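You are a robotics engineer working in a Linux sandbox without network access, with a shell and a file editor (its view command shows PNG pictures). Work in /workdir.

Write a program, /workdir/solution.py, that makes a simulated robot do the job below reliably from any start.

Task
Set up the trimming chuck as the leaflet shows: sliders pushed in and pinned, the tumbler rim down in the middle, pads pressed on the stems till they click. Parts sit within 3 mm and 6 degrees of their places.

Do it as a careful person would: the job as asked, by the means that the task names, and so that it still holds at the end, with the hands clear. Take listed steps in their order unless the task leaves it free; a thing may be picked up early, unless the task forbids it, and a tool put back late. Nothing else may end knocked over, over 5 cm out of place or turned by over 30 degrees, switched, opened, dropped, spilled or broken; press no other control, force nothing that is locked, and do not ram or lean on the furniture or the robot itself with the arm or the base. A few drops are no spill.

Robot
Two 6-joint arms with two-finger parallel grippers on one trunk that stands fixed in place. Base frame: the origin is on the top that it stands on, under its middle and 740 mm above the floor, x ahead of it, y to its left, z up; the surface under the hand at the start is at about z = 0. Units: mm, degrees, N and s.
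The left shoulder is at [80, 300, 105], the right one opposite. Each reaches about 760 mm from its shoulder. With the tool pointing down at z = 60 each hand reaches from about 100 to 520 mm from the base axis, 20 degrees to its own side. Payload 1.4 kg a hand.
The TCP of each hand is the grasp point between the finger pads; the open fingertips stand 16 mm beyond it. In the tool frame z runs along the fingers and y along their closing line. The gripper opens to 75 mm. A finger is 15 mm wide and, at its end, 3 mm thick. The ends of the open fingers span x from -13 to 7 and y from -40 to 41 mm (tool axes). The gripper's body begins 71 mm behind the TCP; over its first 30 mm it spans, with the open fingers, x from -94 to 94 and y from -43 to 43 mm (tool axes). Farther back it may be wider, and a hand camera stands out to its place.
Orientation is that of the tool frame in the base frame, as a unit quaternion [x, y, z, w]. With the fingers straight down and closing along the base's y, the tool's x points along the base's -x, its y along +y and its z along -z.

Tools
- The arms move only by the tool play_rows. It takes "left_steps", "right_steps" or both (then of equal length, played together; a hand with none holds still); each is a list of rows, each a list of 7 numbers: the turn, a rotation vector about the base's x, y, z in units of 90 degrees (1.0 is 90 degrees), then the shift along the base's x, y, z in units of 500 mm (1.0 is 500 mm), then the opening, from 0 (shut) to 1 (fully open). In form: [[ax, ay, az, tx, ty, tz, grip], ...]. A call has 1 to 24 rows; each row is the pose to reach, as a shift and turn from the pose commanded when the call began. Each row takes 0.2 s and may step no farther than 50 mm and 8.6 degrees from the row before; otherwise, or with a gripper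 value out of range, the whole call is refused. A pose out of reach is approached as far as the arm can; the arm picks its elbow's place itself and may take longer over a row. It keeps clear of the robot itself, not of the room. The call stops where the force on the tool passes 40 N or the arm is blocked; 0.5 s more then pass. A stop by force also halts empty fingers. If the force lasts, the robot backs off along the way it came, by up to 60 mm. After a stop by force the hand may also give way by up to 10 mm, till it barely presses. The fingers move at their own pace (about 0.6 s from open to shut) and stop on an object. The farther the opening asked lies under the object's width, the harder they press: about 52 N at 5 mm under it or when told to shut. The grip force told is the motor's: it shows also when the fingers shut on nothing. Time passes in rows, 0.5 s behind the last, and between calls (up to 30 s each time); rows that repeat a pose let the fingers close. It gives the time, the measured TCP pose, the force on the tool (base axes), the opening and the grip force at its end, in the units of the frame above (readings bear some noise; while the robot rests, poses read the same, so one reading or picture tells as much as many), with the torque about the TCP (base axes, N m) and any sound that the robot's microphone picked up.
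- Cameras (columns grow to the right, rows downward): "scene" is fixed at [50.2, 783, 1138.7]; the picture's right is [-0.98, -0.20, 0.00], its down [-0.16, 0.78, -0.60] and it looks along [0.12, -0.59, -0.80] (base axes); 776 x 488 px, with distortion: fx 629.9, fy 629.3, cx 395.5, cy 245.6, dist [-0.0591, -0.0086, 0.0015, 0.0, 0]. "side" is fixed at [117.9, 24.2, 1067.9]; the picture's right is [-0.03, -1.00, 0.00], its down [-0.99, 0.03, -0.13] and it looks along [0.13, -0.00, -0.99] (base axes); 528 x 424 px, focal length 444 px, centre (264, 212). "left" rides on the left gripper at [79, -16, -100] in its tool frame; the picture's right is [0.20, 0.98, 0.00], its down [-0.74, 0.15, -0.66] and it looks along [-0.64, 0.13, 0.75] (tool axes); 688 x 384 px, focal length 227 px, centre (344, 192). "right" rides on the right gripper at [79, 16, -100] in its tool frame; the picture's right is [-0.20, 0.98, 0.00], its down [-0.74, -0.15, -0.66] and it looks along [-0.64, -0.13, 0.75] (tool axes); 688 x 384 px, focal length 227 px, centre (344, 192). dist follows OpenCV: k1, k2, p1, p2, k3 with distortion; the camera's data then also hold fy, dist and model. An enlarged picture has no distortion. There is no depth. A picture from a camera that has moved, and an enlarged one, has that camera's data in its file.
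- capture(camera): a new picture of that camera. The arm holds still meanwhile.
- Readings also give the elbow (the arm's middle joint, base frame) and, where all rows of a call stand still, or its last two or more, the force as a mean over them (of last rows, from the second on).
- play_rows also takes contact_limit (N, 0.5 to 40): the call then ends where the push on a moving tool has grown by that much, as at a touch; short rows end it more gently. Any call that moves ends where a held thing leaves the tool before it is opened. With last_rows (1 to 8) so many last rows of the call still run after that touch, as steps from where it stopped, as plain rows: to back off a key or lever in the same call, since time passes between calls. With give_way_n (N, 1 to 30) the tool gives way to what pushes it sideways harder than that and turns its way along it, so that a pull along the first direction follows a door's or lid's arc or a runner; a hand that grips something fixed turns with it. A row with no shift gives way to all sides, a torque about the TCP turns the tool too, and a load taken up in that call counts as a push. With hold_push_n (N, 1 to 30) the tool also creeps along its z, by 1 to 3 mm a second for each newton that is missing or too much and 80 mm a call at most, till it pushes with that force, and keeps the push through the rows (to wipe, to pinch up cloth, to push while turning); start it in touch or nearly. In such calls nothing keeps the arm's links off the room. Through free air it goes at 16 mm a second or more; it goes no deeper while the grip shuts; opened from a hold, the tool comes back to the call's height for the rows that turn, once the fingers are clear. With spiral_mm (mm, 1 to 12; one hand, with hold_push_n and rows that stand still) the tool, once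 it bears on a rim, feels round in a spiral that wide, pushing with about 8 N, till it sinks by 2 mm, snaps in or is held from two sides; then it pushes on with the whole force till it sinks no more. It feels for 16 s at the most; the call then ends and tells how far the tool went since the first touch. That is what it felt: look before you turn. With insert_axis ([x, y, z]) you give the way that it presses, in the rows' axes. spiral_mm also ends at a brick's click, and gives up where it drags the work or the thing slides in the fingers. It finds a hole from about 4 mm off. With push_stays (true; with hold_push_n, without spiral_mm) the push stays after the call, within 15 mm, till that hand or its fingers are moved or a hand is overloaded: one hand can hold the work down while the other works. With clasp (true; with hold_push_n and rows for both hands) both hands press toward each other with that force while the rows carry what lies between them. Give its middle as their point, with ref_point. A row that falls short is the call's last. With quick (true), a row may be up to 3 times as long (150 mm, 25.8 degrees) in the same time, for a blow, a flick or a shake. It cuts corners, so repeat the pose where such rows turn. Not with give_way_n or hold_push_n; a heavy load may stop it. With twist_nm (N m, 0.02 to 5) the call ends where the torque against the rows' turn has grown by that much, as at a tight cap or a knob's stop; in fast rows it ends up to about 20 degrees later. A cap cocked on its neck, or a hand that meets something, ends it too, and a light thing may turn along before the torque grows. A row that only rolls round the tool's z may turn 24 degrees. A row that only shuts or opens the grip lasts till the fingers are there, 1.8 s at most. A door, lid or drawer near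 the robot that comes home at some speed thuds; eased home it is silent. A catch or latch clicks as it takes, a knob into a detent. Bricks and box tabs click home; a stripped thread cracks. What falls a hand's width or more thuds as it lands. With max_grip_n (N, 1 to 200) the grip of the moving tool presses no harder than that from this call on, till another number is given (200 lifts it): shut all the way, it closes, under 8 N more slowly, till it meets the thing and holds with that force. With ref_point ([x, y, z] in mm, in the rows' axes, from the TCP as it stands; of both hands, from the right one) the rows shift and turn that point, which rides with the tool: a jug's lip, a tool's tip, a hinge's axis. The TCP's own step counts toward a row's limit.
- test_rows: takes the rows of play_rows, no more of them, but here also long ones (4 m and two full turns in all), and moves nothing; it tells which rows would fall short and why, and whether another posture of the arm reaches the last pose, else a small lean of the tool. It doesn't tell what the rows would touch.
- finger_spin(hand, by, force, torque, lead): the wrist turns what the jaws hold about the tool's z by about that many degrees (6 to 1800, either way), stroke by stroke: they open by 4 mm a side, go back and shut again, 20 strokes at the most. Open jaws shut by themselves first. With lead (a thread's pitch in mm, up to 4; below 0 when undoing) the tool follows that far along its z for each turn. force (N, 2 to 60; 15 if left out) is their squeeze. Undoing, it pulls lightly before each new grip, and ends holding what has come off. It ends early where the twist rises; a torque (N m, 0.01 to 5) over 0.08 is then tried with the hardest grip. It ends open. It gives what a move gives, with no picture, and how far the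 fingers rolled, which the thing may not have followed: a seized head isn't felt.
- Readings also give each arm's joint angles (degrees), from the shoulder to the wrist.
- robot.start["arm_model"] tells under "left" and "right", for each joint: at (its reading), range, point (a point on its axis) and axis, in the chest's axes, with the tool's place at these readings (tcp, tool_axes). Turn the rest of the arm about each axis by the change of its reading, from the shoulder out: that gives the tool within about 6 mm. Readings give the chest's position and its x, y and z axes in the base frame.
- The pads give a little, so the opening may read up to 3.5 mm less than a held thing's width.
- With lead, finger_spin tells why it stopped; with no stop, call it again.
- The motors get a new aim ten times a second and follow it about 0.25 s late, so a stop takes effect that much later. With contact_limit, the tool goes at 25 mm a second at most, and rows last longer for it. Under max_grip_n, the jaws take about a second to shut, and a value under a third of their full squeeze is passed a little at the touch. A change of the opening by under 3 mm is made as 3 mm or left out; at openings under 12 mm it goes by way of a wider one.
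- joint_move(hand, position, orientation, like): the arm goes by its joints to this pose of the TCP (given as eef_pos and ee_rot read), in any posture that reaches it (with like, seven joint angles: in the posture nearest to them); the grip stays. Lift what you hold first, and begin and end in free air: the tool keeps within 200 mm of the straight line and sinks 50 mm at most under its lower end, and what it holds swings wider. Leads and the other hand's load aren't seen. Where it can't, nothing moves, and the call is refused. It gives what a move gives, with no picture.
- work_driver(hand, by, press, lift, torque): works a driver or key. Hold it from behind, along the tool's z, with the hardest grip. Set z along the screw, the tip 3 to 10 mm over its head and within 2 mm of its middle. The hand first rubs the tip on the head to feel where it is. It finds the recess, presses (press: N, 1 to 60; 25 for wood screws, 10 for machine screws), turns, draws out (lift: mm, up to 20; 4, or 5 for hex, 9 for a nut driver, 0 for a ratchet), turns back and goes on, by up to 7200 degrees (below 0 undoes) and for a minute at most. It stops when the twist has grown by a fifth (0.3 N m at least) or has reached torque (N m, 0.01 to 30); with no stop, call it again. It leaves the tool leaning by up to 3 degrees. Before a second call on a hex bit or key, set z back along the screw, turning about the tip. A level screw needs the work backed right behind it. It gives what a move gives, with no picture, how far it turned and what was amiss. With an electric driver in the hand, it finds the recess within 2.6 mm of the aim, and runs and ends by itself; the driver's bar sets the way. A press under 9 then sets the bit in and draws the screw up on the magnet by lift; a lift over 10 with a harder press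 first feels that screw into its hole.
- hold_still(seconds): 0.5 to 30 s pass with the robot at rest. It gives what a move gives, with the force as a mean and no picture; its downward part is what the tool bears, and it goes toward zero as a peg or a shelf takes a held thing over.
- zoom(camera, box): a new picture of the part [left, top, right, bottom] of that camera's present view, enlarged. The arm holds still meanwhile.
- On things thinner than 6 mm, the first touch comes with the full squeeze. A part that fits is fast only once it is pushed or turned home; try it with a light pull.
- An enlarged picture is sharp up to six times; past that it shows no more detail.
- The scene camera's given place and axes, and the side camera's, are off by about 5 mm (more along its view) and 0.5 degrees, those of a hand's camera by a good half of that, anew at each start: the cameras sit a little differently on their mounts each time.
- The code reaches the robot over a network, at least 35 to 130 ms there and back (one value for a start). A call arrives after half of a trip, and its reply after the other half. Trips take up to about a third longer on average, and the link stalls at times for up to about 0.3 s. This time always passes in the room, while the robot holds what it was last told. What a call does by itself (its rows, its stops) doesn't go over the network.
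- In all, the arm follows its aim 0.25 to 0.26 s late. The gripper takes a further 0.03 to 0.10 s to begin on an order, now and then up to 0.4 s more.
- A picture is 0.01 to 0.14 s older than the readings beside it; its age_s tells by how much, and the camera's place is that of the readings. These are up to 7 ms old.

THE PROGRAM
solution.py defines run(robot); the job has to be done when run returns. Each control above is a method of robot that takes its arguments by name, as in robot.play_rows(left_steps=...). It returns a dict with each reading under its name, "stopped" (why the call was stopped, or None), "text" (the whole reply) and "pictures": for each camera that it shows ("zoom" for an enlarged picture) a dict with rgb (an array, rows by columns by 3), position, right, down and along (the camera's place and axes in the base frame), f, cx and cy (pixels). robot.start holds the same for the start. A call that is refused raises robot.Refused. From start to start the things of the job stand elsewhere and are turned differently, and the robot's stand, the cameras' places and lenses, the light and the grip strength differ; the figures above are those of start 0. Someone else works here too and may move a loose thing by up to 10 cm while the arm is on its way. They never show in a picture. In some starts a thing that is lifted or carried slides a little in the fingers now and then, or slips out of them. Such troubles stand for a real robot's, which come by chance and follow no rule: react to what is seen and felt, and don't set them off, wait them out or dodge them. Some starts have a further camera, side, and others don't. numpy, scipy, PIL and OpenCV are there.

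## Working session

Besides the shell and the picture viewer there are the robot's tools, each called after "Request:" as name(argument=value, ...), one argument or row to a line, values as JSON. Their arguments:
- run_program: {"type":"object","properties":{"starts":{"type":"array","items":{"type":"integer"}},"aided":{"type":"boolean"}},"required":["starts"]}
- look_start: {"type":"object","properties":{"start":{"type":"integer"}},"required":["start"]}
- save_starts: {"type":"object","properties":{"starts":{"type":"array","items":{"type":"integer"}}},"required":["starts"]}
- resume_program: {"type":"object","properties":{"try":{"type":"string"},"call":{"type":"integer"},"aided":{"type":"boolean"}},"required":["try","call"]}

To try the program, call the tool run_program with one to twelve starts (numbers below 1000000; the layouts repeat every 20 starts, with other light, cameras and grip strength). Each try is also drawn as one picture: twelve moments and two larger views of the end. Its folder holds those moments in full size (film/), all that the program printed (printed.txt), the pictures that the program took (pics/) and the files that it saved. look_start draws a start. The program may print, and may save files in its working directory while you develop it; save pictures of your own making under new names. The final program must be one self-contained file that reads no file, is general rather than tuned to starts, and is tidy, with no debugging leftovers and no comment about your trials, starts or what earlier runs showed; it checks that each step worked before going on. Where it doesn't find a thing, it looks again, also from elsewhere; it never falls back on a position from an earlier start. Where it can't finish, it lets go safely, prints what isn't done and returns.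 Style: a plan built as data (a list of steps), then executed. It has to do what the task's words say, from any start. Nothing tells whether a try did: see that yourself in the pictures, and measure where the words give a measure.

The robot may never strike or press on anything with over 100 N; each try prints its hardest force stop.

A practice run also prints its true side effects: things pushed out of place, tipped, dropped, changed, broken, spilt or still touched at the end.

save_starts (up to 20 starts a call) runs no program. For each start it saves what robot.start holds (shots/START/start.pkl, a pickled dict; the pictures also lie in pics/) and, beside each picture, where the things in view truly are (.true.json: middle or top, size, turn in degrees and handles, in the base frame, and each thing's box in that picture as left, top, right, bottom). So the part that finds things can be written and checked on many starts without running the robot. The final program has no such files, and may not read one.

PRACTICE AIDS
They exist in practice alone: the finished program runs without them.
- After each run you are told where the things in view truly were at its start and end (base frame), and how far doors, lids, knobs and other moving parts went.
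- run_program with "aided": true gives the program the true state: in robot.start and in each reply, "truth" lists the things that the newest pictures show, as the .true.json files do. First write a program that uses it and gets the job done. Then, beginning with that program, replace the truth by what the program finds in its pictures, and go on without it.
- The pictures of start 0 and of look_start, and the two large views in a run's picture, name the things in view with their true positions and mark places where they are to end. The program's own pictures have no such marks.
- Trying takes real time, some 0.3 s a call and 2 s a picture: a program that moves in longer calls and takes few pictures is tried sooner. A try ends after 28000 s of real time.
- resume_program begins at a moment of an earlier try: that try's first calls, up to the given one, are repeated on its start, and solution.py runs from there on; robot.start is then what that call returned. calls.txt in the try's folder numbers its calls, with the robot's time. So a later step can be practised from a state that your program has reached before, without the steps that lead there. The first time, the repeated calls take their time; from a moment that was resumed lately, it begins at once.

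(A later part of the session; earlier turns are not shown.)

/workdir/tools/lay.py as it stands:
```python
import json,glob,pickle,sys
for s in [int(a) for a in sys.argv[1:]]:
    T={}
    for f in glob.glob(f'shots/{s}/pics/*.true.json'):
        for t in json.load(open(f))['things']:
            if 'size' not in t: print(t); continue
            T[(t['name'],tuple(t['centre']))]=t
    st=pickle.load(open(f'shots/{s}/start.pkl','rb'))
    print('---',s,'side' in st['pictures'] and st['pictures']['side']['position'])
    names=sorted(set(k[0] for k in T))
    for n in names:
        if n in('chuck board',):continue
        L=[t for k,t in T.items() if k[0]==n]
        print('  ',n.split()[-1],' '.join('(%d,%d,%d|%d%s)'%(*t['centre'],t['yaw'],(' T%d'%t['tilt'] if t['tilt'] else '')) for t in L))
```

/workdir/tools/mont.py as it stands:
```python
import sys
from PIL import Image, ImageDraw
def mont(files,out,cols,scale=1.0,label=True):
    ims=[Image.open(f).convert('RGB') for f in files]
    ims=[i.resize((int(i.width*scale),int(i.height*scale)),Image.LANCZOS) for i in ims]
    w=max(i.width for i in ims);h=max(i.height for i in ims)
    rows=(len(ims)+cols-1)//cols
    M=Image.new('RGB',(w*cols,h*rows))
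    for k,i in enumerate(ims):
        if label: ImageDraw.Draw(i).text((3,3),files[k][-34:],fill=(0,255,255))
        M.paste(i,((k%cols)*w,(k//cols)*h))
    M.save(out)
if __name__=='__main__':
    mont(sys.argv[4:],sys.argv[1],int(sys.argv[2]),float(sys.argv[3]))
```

View /workdir/v/a.png

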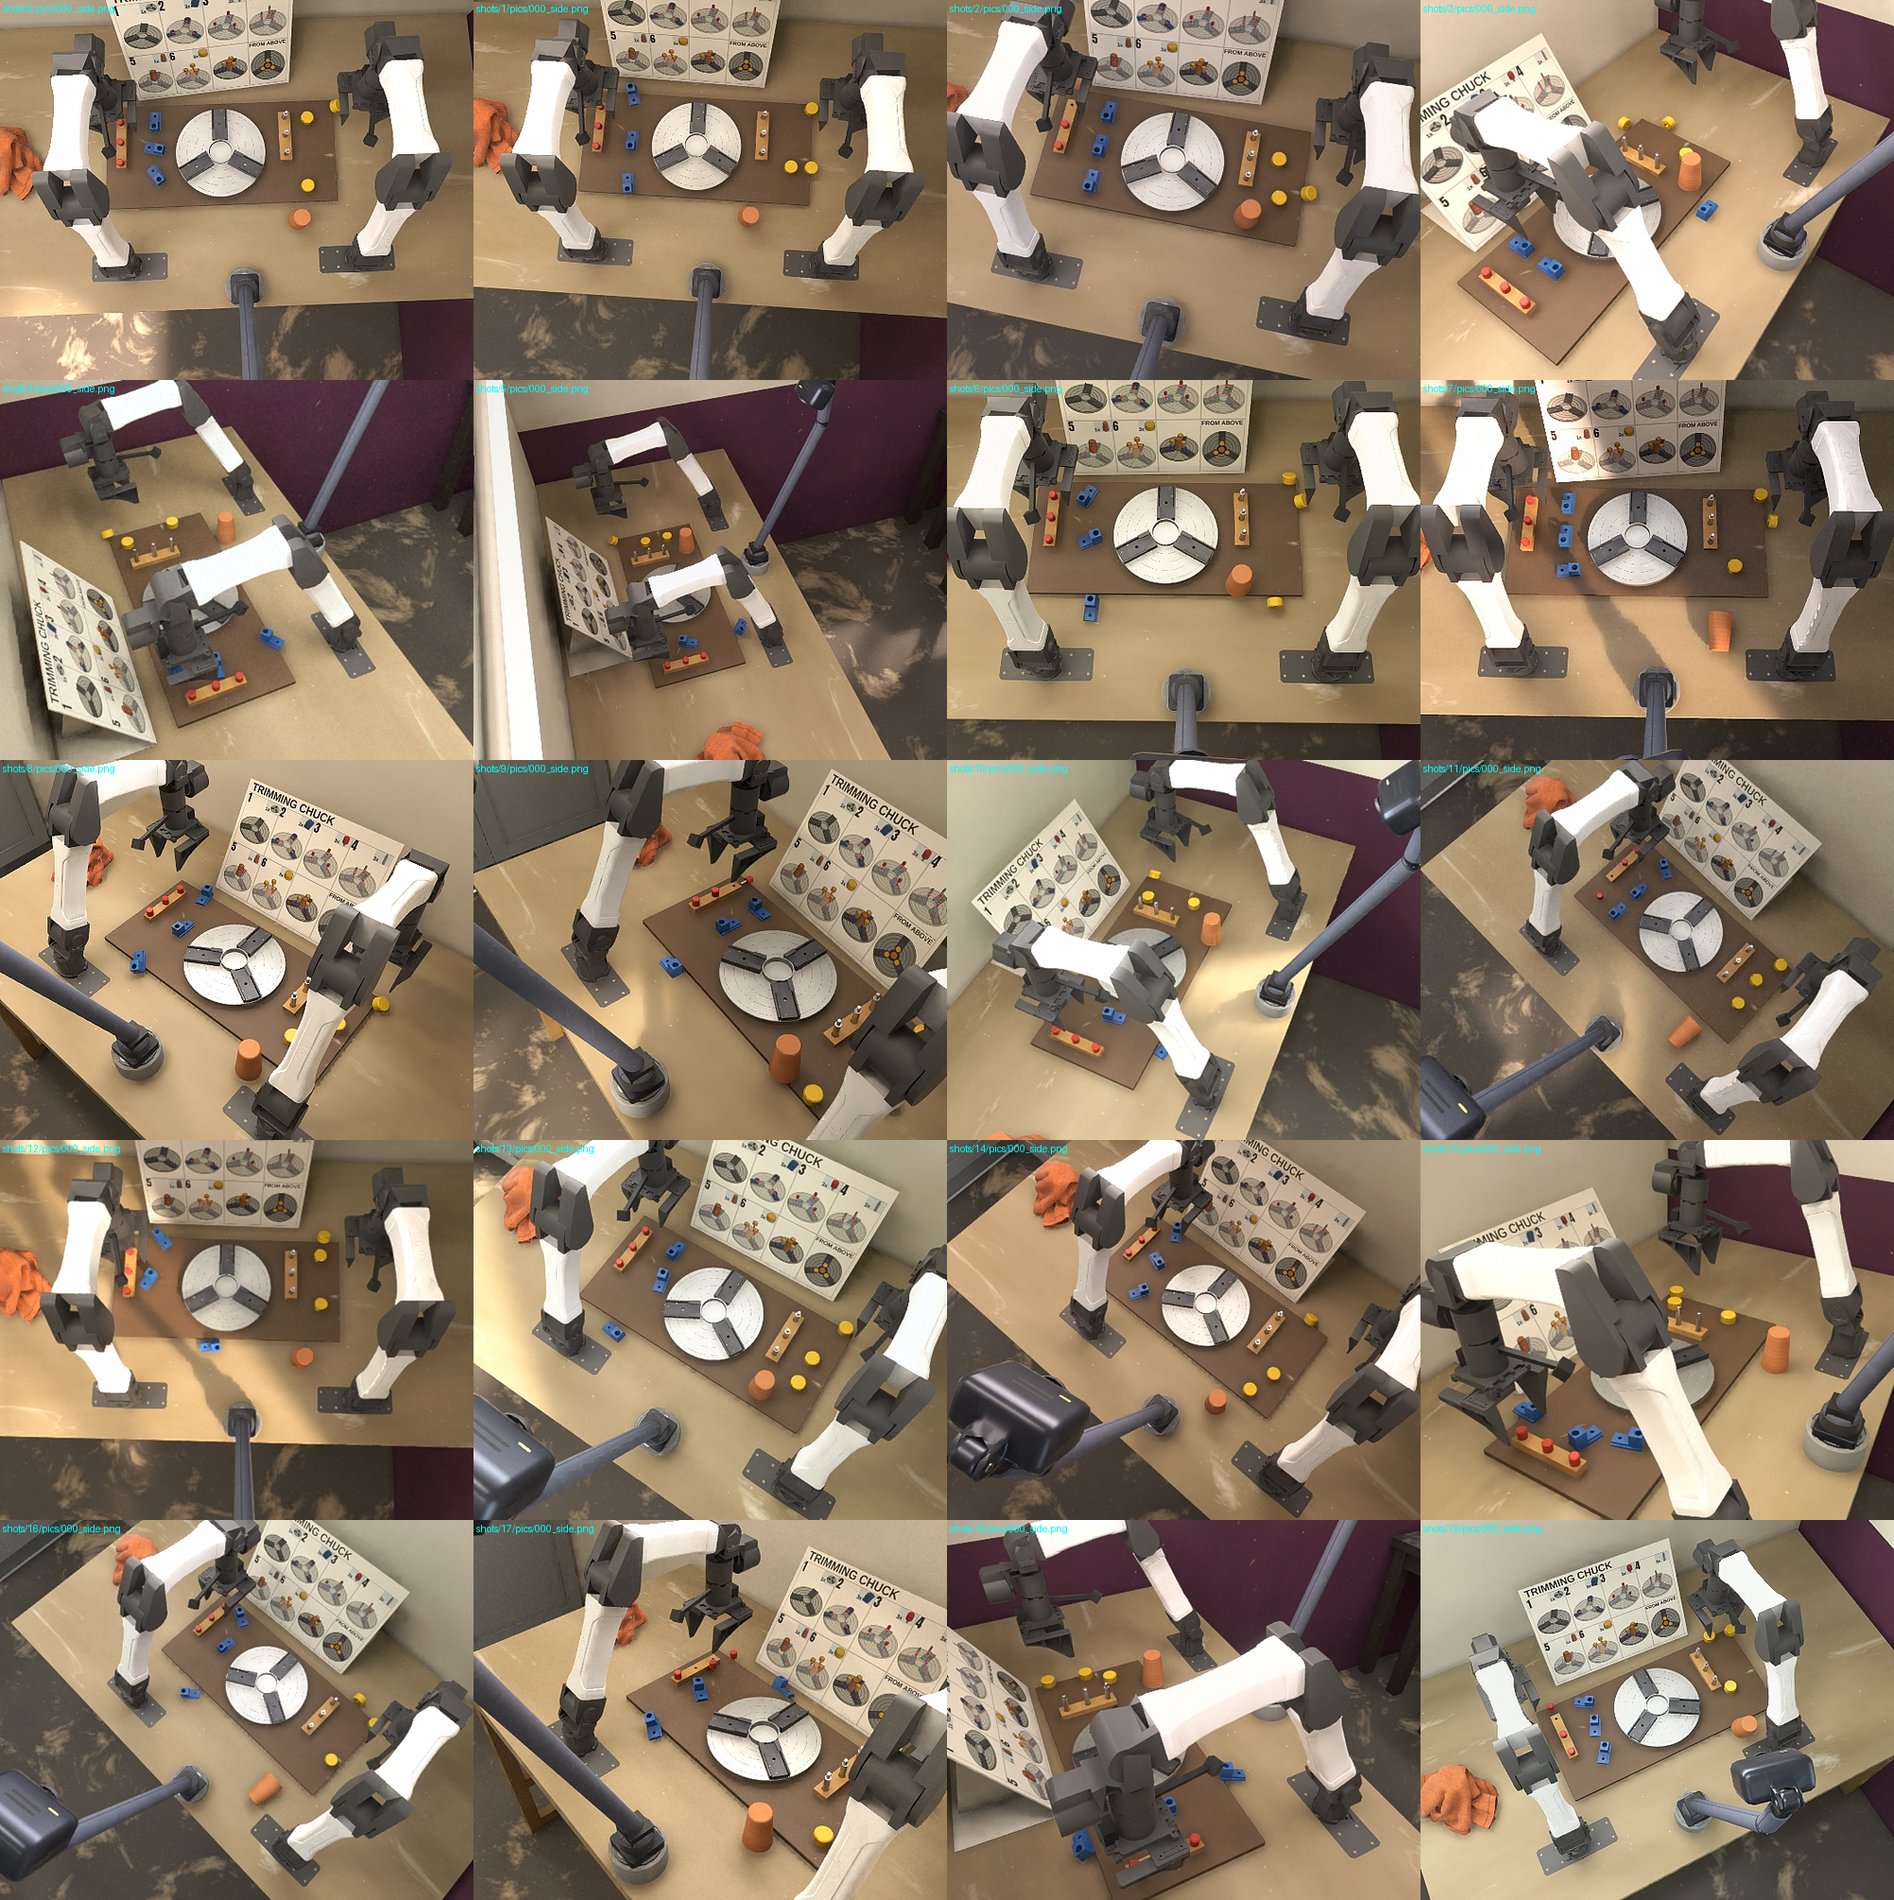

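```bash
cd /workdir
cat > solution.py <<'E'
import pickle, time, os, numpy as np
from scipy.spatial.transform import Rotation as Rot
def run(robot):
    print(os.getcwd(), os.cpu_count())
    s=robot.start
    def show(r,t0):
        print('%.2fs'%(time.time()-t0), list(r.get('pictures',{})), r['text'].replace('\n',' | '))
    t0=time.time()
    rows=[[0,0,0,0,-0.08*(i+1),0.005*(i+1),1] for i in range(6)]
    r=robot.play_rows(left_steps=rows); show(r,t0)
    print([k for k in r])
    for d in [(1,0,0),(1,0,0),(1,0,0),(1,0,0),(-1,0,0),(-1,0,0),(-1,0,0),(-1,0,0),(0,2,0),(0,2,0),(0,2,0),(0,-2,0),(0,-2,0),(0,0,-2),(0,0,-2),(0,0,2),(0,0,2)]:
        t0=time.time()
        r=robot.play_rows(left_steps=[[0,0,0,d[0]/500,d[1]/500,d[2]/500,1]])
        print(d,'%.2fs'%(time.time()-t0),r['left_eef_pos'],r['left_ee_rot'],r['left_ft_force'],r['left_joint angles'])
    t0=time.time(); r=robot.hold_still(seconds=1.0); show(r,t0)
    t0=time.time(); r=robot.capture(camera='left'); show(r,t0)
    t0=time.time(); r=robot.zoom(camera='left',box=[200,0,500,170]); show(r,t0)
    t0=time.time(); r=robot.test_rows(left_steps=[[0,0,0,0,0,0.4,1],[0,0,0,0.4,0,0,1]]); show(r,t0)
    t0=time.time(); r=robot.joint_move(hand='left',position=[330,150,140],orientation=[0,1,0,0]); show(r,t0)
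    t0=time.time(); r=robot.play_rows(left_steps=[[0,0,0,0,0,0,0]]); show(r,t0)
    t0=time.time(); r=robot.capture(camera='left'); show(r,t0)
    t0=time.time(); r=robot.play_rows(left_steps=[[0,0,0,0,0,-0.03*(i+1),0] for i in range(10)],contact_limit=5); show(r,t0)
    t0=time.time(); r=robot.play_rows(left_steps=[[0,0,0,0,0,0,0]]); show(r,t0)
    t0=time.time(); r=robot.play_rows(left_steps=[[0,0,0,0,0,0.04,0]]); show(r,t0)
E
```

```text
(no output)
```

Request:
run_program(
  starts=[0],
)

```text
start 0: the program ran to its end; ended at 22 s after 28 calls; force stops 0; side effects: none; picture: runs/003_start0/film.png
truly, at the start (base frame, mm): jaw slider middle [448.0, 225.0, 26.0], turned 0.0 degrees; locking pin middle [445.0, 315.0, 30.0], turned -90.0 degrees; jaw stem middle [445.0, -125.0, 42.0], turned -90.0 degrees; jaw slider middle [373.0, 228.0, 26.0], turned 76.0 degrees; locking pin middle [390.0, 315.0, 30.0], turned -90.0 degrees; jaw stem middle [395.0, -125.0, 42.0], turned -90.0 degrees; jaw slider middle [301.0, 224.0, 26.0], turned 36.0 degrees; locking pin middle [335.0, 315.0, 30.0], turned -90.0 degrees; jaw stem middle [345.0, -125.0, 42.0], turned -90.0 degrees; upturned tumbler middle [170.0, -149.0, 43.0], turned 125.0 degrees; jaw pad middle [475.0, -270.0, 17.0], turned 10.0 degrees; jaw pad middle [442.0, -187.0, 22.0], turned 79.0 degrees; jaw pad middle [257.0, -178.0, 22.0], turned -103.0 degrees; chuck plate middle [355.0, 50.0, 28.0], turned -90.0 degrees; chuck board middle [355.0, 50.0, 14.0], turned -90.0 degrees; chuck leaflet middle [629.0, 72.0, 133.0], turned -85.0 degrees
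truly, at the end (base frame, mm): jaw slider middle [448.0, 225.0, 26.0], turned 0.0 degrees; locking pin middle [445.0, 315.0, 30.0], turned -90.0 degrees; jaw stem middle [445.0, -125.0, 42.0], turned -90.0 degrees; jaw slider middle [373.0, 228.0, 26.0], turned 76.0 degrees; locking pin middle [390.0, 315.0, 30.0], turned -90.0 degrees; jaw stem middle [395.0, -125.0, 42.0], turned -90.0 degrees; jaw slider middle [301.0, 224.0, 26.0], turned 36.0 degrees; locking pin middle [335.0, 315.0, 30.0], turned -90.0 degrees; jaw stem middle [345.0, -125.0, 42.0], turned -90.0 degrees; upturned tumbler middle [170.0, -149.0, 43.0], turned 125.0 degrees; jaw pad middle [475.0, -270.0, 17.0], turned 10.0 degrees; jaw pad middle [442.0, -187.0, 22.0], turned 79.0 degrees; jaw pad middle [257.0, -178.0, 22.0], turned -103.0 degrees; chuck plate middle [355.0, 50.0, 28.0], turned -90.0 degrees; chuck board middle [355.0, 50.0, 14.0], turned -90.0 degrees; chuck leaflet middle [629.0, 72.0, 133.0], turned -85.0 degrees
-1.9, 0.8, -1.1] | left_wrist_torque: [0.02, -0.04, -0.01] | left_opening: 0.0 | left_grip_force: 38.9 | left_joint angles: [25.3, 17.4, 0.0, 82.4, 81.1, 89.7, 25.2] | left_elbow: [149.1, 258.0, 357.1] | right_eef_pos: [398.0, -295.0, 124.0] | right_ee_rot: [0.0, 1.0, 0.004, -0.006] | right_ft_force: [0.3, -0.5, 0.1] | right_wrist_torque: [0.02, 0.0, -0.01] | right_opening: 74.9 | right_grip_force: 0.2 | right_joint angles: [0.5, 25.5, 0.0, 73.6, 81.6, 89.5, 0.5] | right_elbow: [194.2, -299.1, 343.1] | left joints allow a turn about the tool's z of: [150.0, -90.0] | chest position: [0.0, 0.1, 104.9] | chest axes: [[1.0, 0.0, 0.0], [0.0, 1.0, 0.0], [0.0, 0.0, 1.0]] | stopped in row 1 (left hand): the force on the tool changed by as much as was asked; the commanded pose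 now lies on the row's line, as far along as the tool got
0.25s [] time_s: 21.0 | left_eef_pos: [329.2, 151.0, 135.2] | left_ee_rot: [0.001, 1.0, 0.001, -0.007] | left_ft_force: [-1.9, 0.9, -2.0] | left_mean force: [-1.35, 1.17, -1.56] | left_wrist_torque: [-0.04, 0.0, 0.01] | left_opening: 0.0 | left_grip_force: 39.4 | left_joint angles: [25.3, 17.4, 0.0, 82.4, 81.1, 89.7, 25.2] | left_elbow: [149.1, 258.0, 357.1] | right_eef_pos: [398.0, -295.0, 124.0] | right_ee_rot: [0.0, 1.0, 0.004, -0.006] | right_ft_force: [-0.8, 0.0, -1.1] | right_mean force: [0.01, -0.05, 0.15] | right_wrist_torque: [0.02, -0.03, 0.01] | right_opening: 74.9 | right_grip_force: 0.1 | right_joint angles: [0.5, 25.5, 0.0, 73.6, 81.6, 89.5, 0.5] | right_elbow: [194.2, -299.1, 343.1] | left joints allow a turn about the tool's z of: [150.0, -90.0] | chest position: [0.0, 0.1, 104.9] | chest axes: [[1.0, 0.0, 0.0], [0.0, 1.0, 0.0], [0.0, 0.0, 1.0]]
0.25s [] time_s: 21.8 | left_eef_pos: [330.4, 150.2, 155.3] | left_ee_rot: [0.002, 1.0, -0.002, 0.0] | left_ft_force: [3.3, -0.4, 0.8] | left_wrist_torque: [-0.05, 0.0, -0.02] | left_opening: 0.0 | left_grip_force: 38.8 | left_joint angles: [25.4, 17.4, 0.0, 77.6, 85.0, 89.8, 25.2] | left_elbow: [149.1, 258.0, 357.1] | right_eef_pos: [398.0, -295.0, 124.0] | right_ee_rot: [0.0, 1.0, 0.004, -0.006] | right_ft_force: [0.3, -0.4, -0.1] | right_wrist_torque: [0.03, 0.0, 0.04] | right_opening: 74.9 | right_grip_force: 0.0 | right_joint angles: [0.5, 25.5, 0.0, 73.6, 81.6, 89.5, 0.5] | right_elbow: [194.2, -299.1, 343.1] | left joints allow a turn about the tool's z of: [150.0, -90.0] | chest position: [0.0, 0.1, 104.9] | chest axes: [[1.0, 0.0, 0.0], [0.0, 1.0, 0.0], [0.0, 0.0, 1.0]]
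```

```bash
cd /workdir; d=$(ls -d runs/* | tail -1); cat $d/printed.txt; ls $d/pics; cat $d/calls.txt | head
```

```text
/workdir/runs/003_start0 2
0.53s [] time_s: 1.7 | left_eef_pos: [399.9, 124.2, 134.2] | left_ee_rot: [0.001, 1.0, -0.011, 0.008] | left_ft_force: [3.1, -1.1, 1.4] | left_wrist_torque: [0.02, 0.0, -0.02] | left_opening: 74.9 | left_grip_force: 0.1 | left_joint angles: [24.3, 34.6, 0.0, 57.1, 87.0, 89.3, 24.2] | left_elbow: [215.1, 230.0, 322.0] | left hand out of reach, approached as far as the arm can: row 5 (row 5: joint 4 at its end (1 is at the shoulder); short by 30.0 mm and 0.0 degrees) | right_eef_pos: [398.0, -295.2, 124.0] | right_ee_rot: [0.0, 1.0, 0.004, -0.006] | right_ft_force: [1.1, 0.2, -1.0] | right_wrist_torque: [-0.01, -0.01, 0.0] | right_opening: 74.9 | right_grip_force: 0.0 | right_joint angles: [0.5, 25.5, 0.0, 73.6, 81.6, 89.5, 0.5] | right_elbow: [194.2, -299.1, 343.1] | left joints allow a turn about the tool's z of: [150.0, -90.0] | chest position: [0.0, 0.1, 104.9] | chest axes: [[1.0, -0.0001, 0.0], [0.0001, 1.0, 0.0], [0.0, 0.0, 1.0]]
['stopped', 'text', 'time_s', 'left_eef_pos', 'left_ee_rot', 'left_ft_force', 'left_wrist_torque', 'left_opening', 'left_grip_force', 'left_joint angles', 'left_elbow', 'left hand out of reach, approached as far as the arm can', 'right_eef_pos', 'right_ee_rot', 'right_ft_force', 'right_wrist_torque', 'right_opening', 'right_grip_force', 'right_joint angles', 'right_elbow', "left joints allow a turn about the tool's z of", 'chest position', 'chest axes', 'pictures']
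(1, 0, 0) 0.24s [399.3, 124.1, 134.1] [0.002, 1.0, -0.01, 0.007] [-4.0, 1.9, -1.8] [24.4, 34.6, 0.0, 57.1, 87.1, 89.3, 24.2]
(1, 0, 0) 0.23s [399.8, 123.3, 134.0] [0.002, 1.0, -0.011, 0.008] [-0.4, 0.1, -1.2] [24.5, 34.8, 0.0, 56.9, 87.1, 89.3, 24.2]
(1, 0, 0) 0.23s [400.7, 124.6, 133.8] [0.001, 1.0, -0.011, 0.008] [-4.0, 2.1, -2.1] [24.3, 34.8, 0.0, 56.8, 87.1, 89.3, 24.2]
(1, 0, 0) 0.22s [402.1, 124.2, 133.6] [0.0, 1.0, -0.011, 0.009] [-2.5, 1.1, -1.7] [24.2, 35.1, 0.0, 56.5, 87.1, 89.3, 24.2]
(-1, 0, 0) 0.24s [402.0, 124.0, 133.6] [0.0, 1.0, -0.011, 0.009] [-3.1, 2.4, -1.1] [24.2, 35.1, 0.0, 56.4, 87.1, 89.3, 24.2]
(-1, 0, 0) 0.51s [402.1, 123.8, 133.7] [0.001, 1.0, -0.011, 0.009] [-0.7, 0.2, 0.5] [24.3, 35.1, 0.0, 56.4, 87.0, 89.3, 24.2]
(-1, 0, 0) 0.23s [401.8, 123.9, 133.3] [0.001, 1.0, -0.011, 0.009] [2.4, -0.4, 1.6] [24.3, 35.1, 0.0, 56.5, 87.0, 89.3, 24.2]
(-1, 0, 0) 0.22s [400.4, 124.3, 131.9] [0.001, 1.0, -0.009, 0.005] [3.9, -1.3, 1.7] [24.3, 35.1, 0.0, 56.9, 87.1, 89.3, 24.2]
(0, 2, 0) 0.23s [399.7, 125.4, 130.8] [0.0, 1.0, -0.008, 0.003] [2.8, -2.0, 2.2] [24.2, 35.1, 0.0, 57.2, 87.0, 89.3, 24.2]
(0, 2, 0) 0.24s [398.5, 126.6, 129.3] [0.0, 1.0, -0.006, -0.001] [4.5, -2.7, 2.0] [24.1, 35.0, 0.0, 57.7, 87.1, 89.3, 24.1]
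(0, 2, 0) 0.24s [396.8, 129.2, 128.2] [-0.001, 1.0, -0.004, -0.004] [4.2, -2.2, 0.5] [23.9, 34.7, 0.0, 58.5, 87.0, 89.3, 24.0]
(0, -2, 0) 0.26s [396.3, 128.7, 128.1] [0.0, 1.0, -0.004, -0.005] [2.0, -1.0, 0.7] [24.0, 34.7, 0.0, 58.5, 87.1, 89.3, 24.0]
(0, -2, 0) 0.45s [395.9, 128.1, 128.3] [0.001, 1.0, -0.004, -0.005] [-2.7, 0.5, -2.3] [24.1, 34.7, 0.0, 58.5, 87.1, 89.3, 24.0]
(0, 0, -2) 0.26s [396.2, 127.7, 128.2] [0.001, 1.0, -0.004, -0.004] [0.2, 0.6, -0.3] [24.1, 34.7, 0.0, 58.5, 87.0, 89.3, 24.0]
(0, 0, -2) 0.26s [397.3, 127.3, 127.3] [0.001, 1.0, -0.005, -0.003] [3.4, -1.8, 2.4] [24.1, 34.7, 0.0, 58.6, 86.6, 89.3, 24.0]
(0, 0, 2) 0.23s [396.9, 127.6, 127.4] [0.001, 1.0, -0.005, -0.003] [-0.2, 0.2, -1.2] [24.1, 34.7, 0.0, 58.6, 86.8, 89.3, 24.0]
(0, 0, 2) 0.23s [396.5, 127.5, 127.8] [0.001, 1.0, -0.005, -0.003] [-0.8, -0.2, -0.8] [24.1, 34.7, 0.0, 58.6, 86.8, 89.3, 24.0]
0.40s [] time_s: 16.5 | left_eef_pos: [396.5, 127.5, 127.9] | left_ee_rot: [0.001, 1.0, -0.005, -0.003] | left_ft_force: [0.5, 1.1, -1.4] | left_mean force: [-0.92, 0.3, -1.23] | left_wrist_torque: [-0.03, 0.0, -0.02] | left_opening: 74.9 | left_grip_force: 0.0 | left_joint angles: [24.1, 34.7, 0.0, 58.6, 86.8, 89.3, 24.0] | left_elbow: [215.2, 230.1, 321.8] | right_eef_pos: [398.0, -295.2, 124.0] | right_ee_rot: [0.0, 1.0, 0.004, -0.006] | right_ft_force: [-0.9, 0.3, 0.3] | right_mean force: [0.02, 0.06, 0.35] | right_wrist_torque: [0.01, 0.01, 0.02] | right_opening: 74.9 | right_grip_force: 0.0 | right_joint angles: [0.5, 25.5, 0.0, 73.6, 81.6, 89.5, 0.5] | right_elbow: [194.2, -299.1, 343.1] | chest position: [0.0, 0.1, 104.9] | chest axes: [[1.0, 0.0, 0.0], [0.0, 1.0, 0.0], [0.0, 0.0, 1.0]]
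0.51s ['left'] taken
0.30s ['zoom'] 2.26 times; it has an f, cx and cy of its own
0.11s [] left hand would fall short: row 1, 2 (row 1: joint 4 at its end (1 is at the shoulder); short by 198.0 mm and 0.0 degrees; no clear posture reaches the last pose from here)
0.36s [] time_s: 17.8 | left_eef_pos: [330.9, 150.2, 138.0] | left_ee_rot: [0.001, 1.0, 0.001, -0.008] | left_ft_force: [4.4, -1.9, 2.2] | left_wrist_torque: [-0.02, 0.07, -0.07] | left_opening: 74.9 | left_grip_force: 0.1 | left_joint angles: [25.3, 17.8, 0.0, 81.1, 81.9, 89.7, 25.2] | left_elbow: [151.0, 256.9, 356.0] | right_eef_pos: [398.0, -295.1, 124.0] | right_ee_rot: [0.0, 1.0, 0.004, -0.006] | right_ft_force: [0.6, -0.1, -0.2] | right_wrist_torque: [-0.03, -0.03, -0.04] | right_opening: 74.9 | right_grip_force: 0.0 | right_joint angles: [0.5, 25.5, 0.0, 73.6, 81.6, 89.5, 0.5] | right_elbow: [194.2, -299.1, 343.1] | chest position: [0.0, 0.1, 104.9] | chest axes: [[1.0, 0.0, 0.0], [0.0, 1.0, 0.0], [0.0, 0.0, 1.0]]
0.32s [] time_s: 19.0 | left_eef_pos: [329.5, 150.4, 138.4] | left_ee_rot: [0.002, 1.0, 0.001, -0.006] | left_ft_force: [1.0, 1.0, -0.8] | left_mean force: [1.15, -0.01, 0.05] | left_wrist_torque: [-0.01, -0.01, 0.03] | left_opening: 0.0 | left_grip_force: 39.0 | left_joint angles: [25.4, 17.4, 0.0, 81.6, 81.7, 89.8, 25.2] | left_elbow: [149.1, 258.0, 357.1] | right_eef_pos: [398.0, -295.2, 124.0] | right_ee_rot: [0.0, 1.0, 0.004, -0.006] | right_ft_force: [-0.7, 0.5, -0.2] | right_mean force: [-0.24, 0.13, -0.11] | right_wrist_torque: [0.0, -0.01, 0.02] | right_opening: 74.9 | right_grip_force: 0.1 | right_joint angles: [0.5, 25.5, 0.0, 73.6, 81.6, 89.5, 0.5] | right_elbow: [194.2, -299.1, 343.1] | left joints allow a turn about the tool's z of: [150.0, -90.0] | chest position: [0.0, 0.1, 104.9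] | chest axes: [[1.0, 0.0, 0.0], [0.0, 1.0, 0.0], [0.0, 0.0, 1.0]]
0.31s ['left'] taken
0.33s [] time_s: 20.2 | left_eef_pos: [329.1, 151.0, 135.2] | left_ee_rot: [0.001, 1.0, 0.001, -0.008] | left_ft_force: [-1.9, 0.8, -1.1] | left_wrist_torque: [0.02, -0.04, -0.01] | left_opening: 0.0 | left_grip_force: 38.9 | left_joint angles: [25.3, 17.4, 0.0, 82.4, 81.1, 89.7, 25.2] | left_elbow: [149.1, 258.0, 357.1] | right_eef_pos: [398.0, -295.0, 124.0] | right_ee_rot: [0.0, 1.0, 0.004, -0.006] | right_ft_force: [0.3, -0.5, 0.1] | right_wrist_torque: [0.02, 0.0, -0.01] | right_opening: 74.9 | right_grip_force: 0.2 | right_joint angles: [0.5, 25.5, 0.0, 73.6, 81.6, 89.5, 0.5] | right_elbow: [194.2, -299.1, 343.1] | left joints allow a turn about the tool's z of: [150.0, -90.0] | chest position: [0.0, 0.1, 104.9] | chest axes: [[1.0, 0.0, 0.0], [0.0, 1.0, 0.0], [0.0, 0.0, 1.0]] | stopped in row 1 (left hand): the force on the tool changed by as much as was asked; the commanded pose now lies on the row's line, as far along as the tool got
0.25s [] time_s: 21.0 | left_eef_pos: [329.2, 151.0, 135.2] | left_ee_rot: [0.001, 1.0, 0.001, -0.007] | left_ft_force: [-1.9, 0.9, -2.0] | left_mean force: [-1.35, 1.17, -1.56] | left_wrist_torque: [-0.04, 0.0, 0.01] | left_opening: 0.0 | left_grip_force: 39.4 | left_joint angles: [25.3, 17.4, 0.0, 82.4, 81.1, 89.7, 25.2] | left_elbow: [149.1, 258.0, 357.1] | right_eef_pos: [398.0, -295.0, 124.0] | right_ee_rot: [0.0, 1.0, 0.004, -0.006] | right_ft_force: [-0.8, 0.0, -1.1] | right_mean force: [0.01, -0.05, 0.15] | right_wrist_torque: [0.02, -0.03, 0.01] | right_opening: 74.9 | right_grip_force: 0.1 | right_joint angles: [0.5, 25.5, 0.0, 73.6, 81.6, 89.5, 0.5] | right_elbow: [194.2, -299.1, 343.1] | left joints allow a turn about the tool's z of: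 [150.0, -90.0] | chest position: [0.0, 0.1, 104.9] | chest axes: [[1.0, 0.0, 0.0], [0.0, 1.0, 0.0], [0.0, 0.0, 1.0]]
0.25s [] time_s: 21.8 | left_eef_pos: [330.4, 150.2, 155.3] | left_ee_rot: [0.002, 1.0, -0.002, 0.0] | left_ft_force: [3.3, -0.4, 0.8] | left_wrist_torque: [-0.05, 0.0, -0.02] | left_opening: 0.0 | left_grip_force: 38.8 | left_joint angles: [25.4, 17.4, 0.0, 77.6, 85.0, 89.8, 25.2] | left_elbow: [149.1, 258.0, 357.1] | right_eef_pos: [398.0, -295.0, 124.0] | right_ee_rot: [0.0, 1.0, 0.004, -0.006] | right_ft_force: [0.3, -0.4, -0.1] | right_wrist_torque: [0.03, 0.0, 0.04] | right_opening: 74.9 | right_grip_force: 0.0 | right_joint angles: [0.5, 25.5, 0.0, 73.6, 81.6, 89.5, 0.5] | right_elbow: [194.2, -299.1, 343.1] | left joints allow a turn about the tool's z of: [150.0, -90.0] | chest position: [0.0, 0.1, 104.9] | chest axes: [[1.0, 0.0, 0.0], [0.0, 1.0, 0.0], [0.0, 0.0, 1.0]]
000_left.json
000_left.png
000_right.json
000_right.png
000_scene.json
000_scene.png
000_side.json
000_side.png
023_left.json
023_left.png
024_zoom.json
024_zoom.png
028_left.json
028_left.png
1 1.7 s play_rows
2 2.5 s play_rows
3 3.2 s play_rows
4 4.0 s play_rows
5 4.8 s play_rows
6 5.6 s play_rows
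7 6.3 s play_rows
8 7.1 s play_rows
9 7.9 s play_rows
10 8.7 s play_rows
```

```bash
cd /workdir; d=runs/003_start0; python3 tools/mont.py v/a.png 2 1.3 $d/pics/023_left.png $d/pics/024_zoom.png $d/pics/028_left.png $d/film/11*.png
```

```text
(no output)
```

View /workdir/v/a.png

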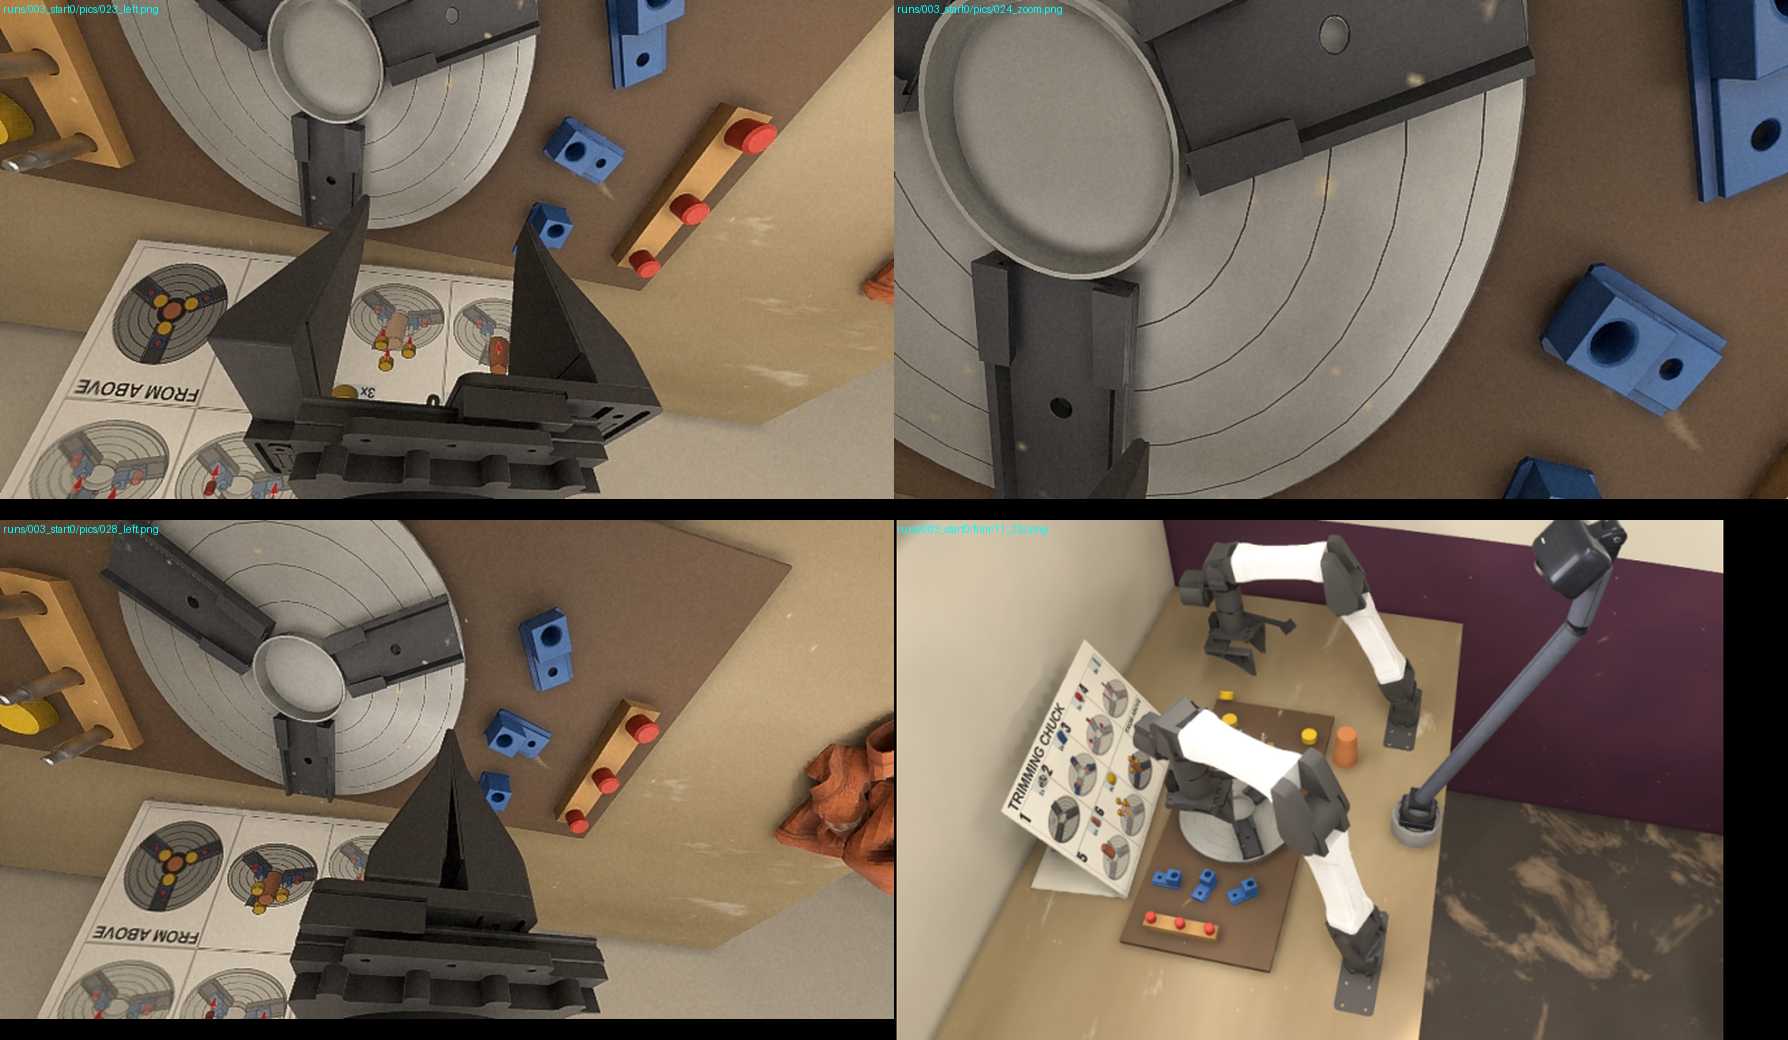

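```bash
cd /workdir; cat > tools/am.py <<'E'
import pickle, numpy as np
from scipy.spatial.transform import Rotation as Rot
np.set_printoptions(precision=2,suppress=True,linewidth=200)
ref=np.array([0,0,0,90,90,90,0.])
for h in('left','right'):
  A=[];C=[]
  for s in range(20):
    st=pickle.load(open(f'shots/{s}/start.pkl','rb'))
    m=st['arm_model'][h]
    R=np.eye(3);t=np.zeros(3);P=[];X=[]
    for j in range(7):
        p=R@np.array(m['point'][j])+t;a=R@np.array(m['axis'][j])
        P.append(p);X.append(a)
        if np.linalg.norm(a)>0:
            Q=Rot.from_rotvec(a/np.linalg.norm(a)*np.radians(ref[j]-m['at'][j])).as_matrix()
            R=Q@R;t=Q@(t-p)+p
    tcp=R@m['tcp']+t;ax=R@np.array(m['tool_axes']).T
    A.append(np.r_[np.array(P).ravel(),np.array(X).ravel()*100,tcp,ax.ravel()*100])
    Rt=Rot.from_quat(st[h+'_ee_rot']).as_matrix();p=st['pictures'][h]
    Rt=np.array(m['tool_axes']).T
    C.append(np.r_[Rt.T@(p['position']-np.array(st[h+'_eef_pos'])),100*Rt.T@p['right'],100*Rt.T@p['down'],100*Rt.T@p['along'],p['f'],p['cx'],p['cy'],p['rgb'].shape[:2]])
  A=np.array(A);print(h);print(A.mean(0).reshape(-1,3).tolist().__repr__()[:0]);print(np.round(A.mean(0).reshape(-1,3),2).tolist());print(A.std(0).max())
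  C=np.array(C);print(C[:6]);print(C.mean(0),C.std(0))
for s in range(20):
    st=pickle.load(open(f'shots/{s}/start.pkl','rb'))
    print([(k,p['rgb'].shape[:2],p['f'],p.get('dist'),p.get('model')) for k,p in st['pictures'].items() if k!='right'])
E
python3 tools/am.py
```

```text
left

[[60.0, 300.0, -40.9], [80.0, 299.97, -0.0], [80.0, 299.97, -0.0], [79.99, 299.98, 264.04], [324.98, 299.98, 324.03], [364.49, 300.0, 250.03], [324.99, 300.0, 214.73], [0.0, 0.0, -100.0], [0.0, 100.0, 0.0], [0.0, 0.0, 0.0], [0.0, 100.0, 0.0], [0.0, 100.0, 0.0], [100.0, -0.0, -0.0], [0.0, -0.0, 100.0], [280.98, 300.0, 83.73], [-100.0, -0.0, -0.0], [-0.0, 100.0, 0.0], [0.0, 0.0, -100.0]]
0.038597357123142856
[[  79.28  -16.08 -100.99   20.15   97.96   -0.08  -73.81   15.13  -65.75  -64.39   13.3    75.35  226.9   344.    192.    384.    688.  ]
 [  78.07  -16.6  -100.67   20.35   97.91   -0.05  -73.79   15.31  -65.74  -64.35   13.4    75.36  226.9   344.    192.    384.    688.  ]
 [  78.71  -16.58 -100.74   20.3    97.92   -0.1   -73.86   15.25  -65.67  -64.28   13.4    75.42  226.9   344.    192.    384.    688.  ]
 [  78.34  -15.98 -101.06   20.31   97.93   -0.06  -73.87   15.29  -65.65  -64.27   13.37   75.45  226.9   344.    192.    384.    688.  ]
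 [  78.13  -16.27 -100.75   20.24   97.94    0.02  -73.85   15.27  -65.67  -64.32   13.27   75.41  226.9   344.    192.    384.    688.  ]
 [  79.36  -16.25 -101.07   20.37   97.91   -0.06  -73.8    15.31  -65.72  -64.34   13.42   75.37  226.9   344.    192.    384.    688.  ]]
[  78.67  -16.51 -100.81   20.29   97.92   -0.01  -73.84   15.3   -65.68  -64.31   13.33   75.41  226.9   344.    192.    384.    688.  ] [0.39 0.31 0.21 0.11 0.02 0.07 0.05 0.09 0.06 0.05 0.09 0.05 0.   0.   0.   0.   0.  ]
right

[[60.0, -300.0, -40.9], [80.0, -299.97, -0.0], [80.0, -299.97, -0.0], [79.98, -299.98, 264.02], [324.99, -299.97, 324.04], [364.48, -300.0, 250.02], [324.98, -300.0, 214.75], [0.0, 0.0, 100.0], [0.0, 100.0, 0.0], [0.0, 0.0, 0.0], [0.0, 100.0, -0.0], [0.0, 100.0, -0.0], [-100.0, 0.0, -0.0], [0.0, 0.0, -100.0], [280.99, -300.02, 83.73], [-100.0, -0.0, 0.0], [-0.0, 100.0, 0.0], [-0.0, -0.0, -100.0]]
0.04197393726981601
[[ 80.02  16.32 -98.63 -20.38  97.9   -0.15 -73.77 -15.45 -65.72 -64.36 -13.28  75.38 226.9  344.   192.   384.   688.  ]
 [ 78.02  16.54 -99.01 -20.25  97.93  -0.07 -73.81 -15.3  -65.72 -64.37 -13.25  75.37 226.9  344.   192.   384.   688.  ]
 [ 78.95  15.37 -99.07 -20.29  97.92  -0.09 -73.85 -15.36 -65.66 -64.31 -13.25  75.42 226.9  344.   192.   384.   688.  ]
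 [ 78.67  17.26 -98.64 -20.25  97.94  -0.   -73.87 -15.28 -65.65 -64.29 -13.28  75.43 226.9  344.   192.   384.   688.  ]
 [ 77.5   16.79 -98.48 -20.31  97.92   0.01 -73.85 -15.32 -65.66 -64.28 -13.34  75.42 226.9  344.   192.   384.   688.  ]
 [ 79.6   15.49 -98.63 -20.24  97.93  -0.09 -73.84 -15.31 -65.69 -64.33 -13.22  75.41 226.9  344.   192.   384.   688.  ]]
[ 78.45  15.98 -98.77 -20.28  97.92  -0.01 -73.84 -15.3  -65.68 -64.32 -13.31  75.4  226.9  344.   192.   384.   688.  ] [0.75 0.73 0.25 0.1  0.02 0.08 0.05 0.09 0.05 0.06 0.08 0.04 0.   0.   0.   0.   0.  ]
[('scene', (488, 776), 629.9, array([-0.06, -0.01,  0.  ,  0.  ,  0.  ]), 'radial'), ('left', (384, 688), 226.9, None, None), ('side', (424, 528), 444.0, None, None)]
[('scene', (488, 776), 629.9, array([-0.06, -0.01,  0.  ,  0.  ,  0.  ]), 'radial'), ('left', (384, 688), 226.9, None, None), ('side', (424, 528), 442.0, None, None)]
[('scene', (488, 776), 629.9, array([-0.06, -0.01,  0.  ,  0.  ,  0.  ]), 'radial'), ('left', (384, 688), 226.9, None, None), ('side', (424, 528), 492.9, None, None)]
[('scene', (488, 776), 629.9, array([-0.06, -0.01,  0.  ,  0.  ,  0.  ]), 'radial'), ('left', (384, 688), 226.9, None, None), ('side', (424, 528), 506.9, None, None)]
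[('scene', (488, 776), 629.9, array([-0.06, -0.01,  0.  ,  0.  ,  0.  ]), 'radial'), ('left', (384, 688), 226.9, None, None), ('side', (424, 528), 582.5, None, None)]
[('scene', (488, 776), 629.9, array([-0.06, -0.01,  0.  ,  0.  ,  0.  ]), 'radial'), ('left', (384, 688), 226.9, None, None), ('side', (424, 528), 582.5, None, None)]
[('scene', (488, 776), 527.1, array([-0.06, -0.01,  0.  ,  0.  ,  0.  ]), 'radial'), ('left', (384, 688), 226.9, None, None), ('side', (424, 528), 523.3, None, None)]
[('scene', (488, 776), 629.9, array([-0.06, -0.01,  0.  ,  0.  ,  0.  ]), 'radial'), ('left', (384, 688), 226.9, None, None), ('side', (424, 528), 491.8, None, None)]
[('scene', (488, 776), 629.9, array([-0.06, -0.01,  0.  ,  0.  ,  0.  ]), 'radial'), ('left', (384, 688), 226.9, None, None), ('side', (424, 528), 518.7, None, None)]
[('scene', (488, 776), 629.9, array([-0.06, -0.01,  0.  ,  0.  ,  0.  ]), 'radial'), ('left', (384, 688), 226.9, None, None), ('side', (424, 528), 576.4, None, None)]
[('scene', (488, 776), 629.9, array([-0.06, -0.01,  0.  ,  0.  ,  0.  ]), 'radial'), ('left', (384, 688), 226.9, None, None), ('side', (424, 528), 582.5, None, None)]
[('scene', (488, 776), 629.9, array([-0.06, -0.01,  0.  ,  0.  ,  0.  ]), 'radial'), ('left', (384, 688), 226.9, None, None), ('side', (424, 528), 413.3, None, None)]
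[('scene', (488, 776), 629.9, array([-0.06, -0.01,  0.  ,  0.  ,  0.  ]), 'radial'), ('left', (384, 688), 226.9, None, None), ('side', (424, 528), 438.0, None, None)]
[('scene', (488, 776), 529.0, array([-0.06, -0.01,  0.  ,  0.  ,  0.  ]), 'radial'), ('left', (384, 688), 226.9, None, None), ('side', (424, 528), 489.6, None, None)]
[('scene', (488, 776), 629.9, array([-0.06, -0.01,  0.  ,  0.  ,  0.  ]), 'radial'), ('left', (384, 688), 226.9, None, None), ('side', (424, 528), 439.2, None, None)]
[('scene', (488, 776), 629.9, array([-0.06, -0.01,  0.  ,  0.  ,  0.  ]), 'radial'), ('left', (384, 688), 226.9, None, None), ('side', (424, 528), 582.5, None, None)]
[('scene', (488, 776), 629.9, array([-0.06, -0.01,  0.  ,  0.  ,  0.  ]), 'radial'), ('left', (384, 688), 226.9, None, None), ('side', (424, 528), 406.9, None, None)]
[('scene', (488, 776), 629.9, array([-0.06, -0.01,  0.  ,  0.  ,  0.  ]), 'radial'), ('left', (384, 688), 226.9, None, None), ('side', (424, 528), 570.6, None, None)]
[('scene', (488, 776), 629.9, array([-0.06, -0.01,  0.  ,  0.  ,  0.  ]), 'radial'), ('left', (384, 688), 226.9, None, None), ('side', (424, 528), 489.5, None, None)]
[('scene', (488, 776), 629.9, array([-0.06, -0.01,  0.  ,  0.  ,  0.  ]), 'radial'), ('left', (384, 688), 226.9, None, None), ('side', (424, 528), 582.5, None, None)]
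```

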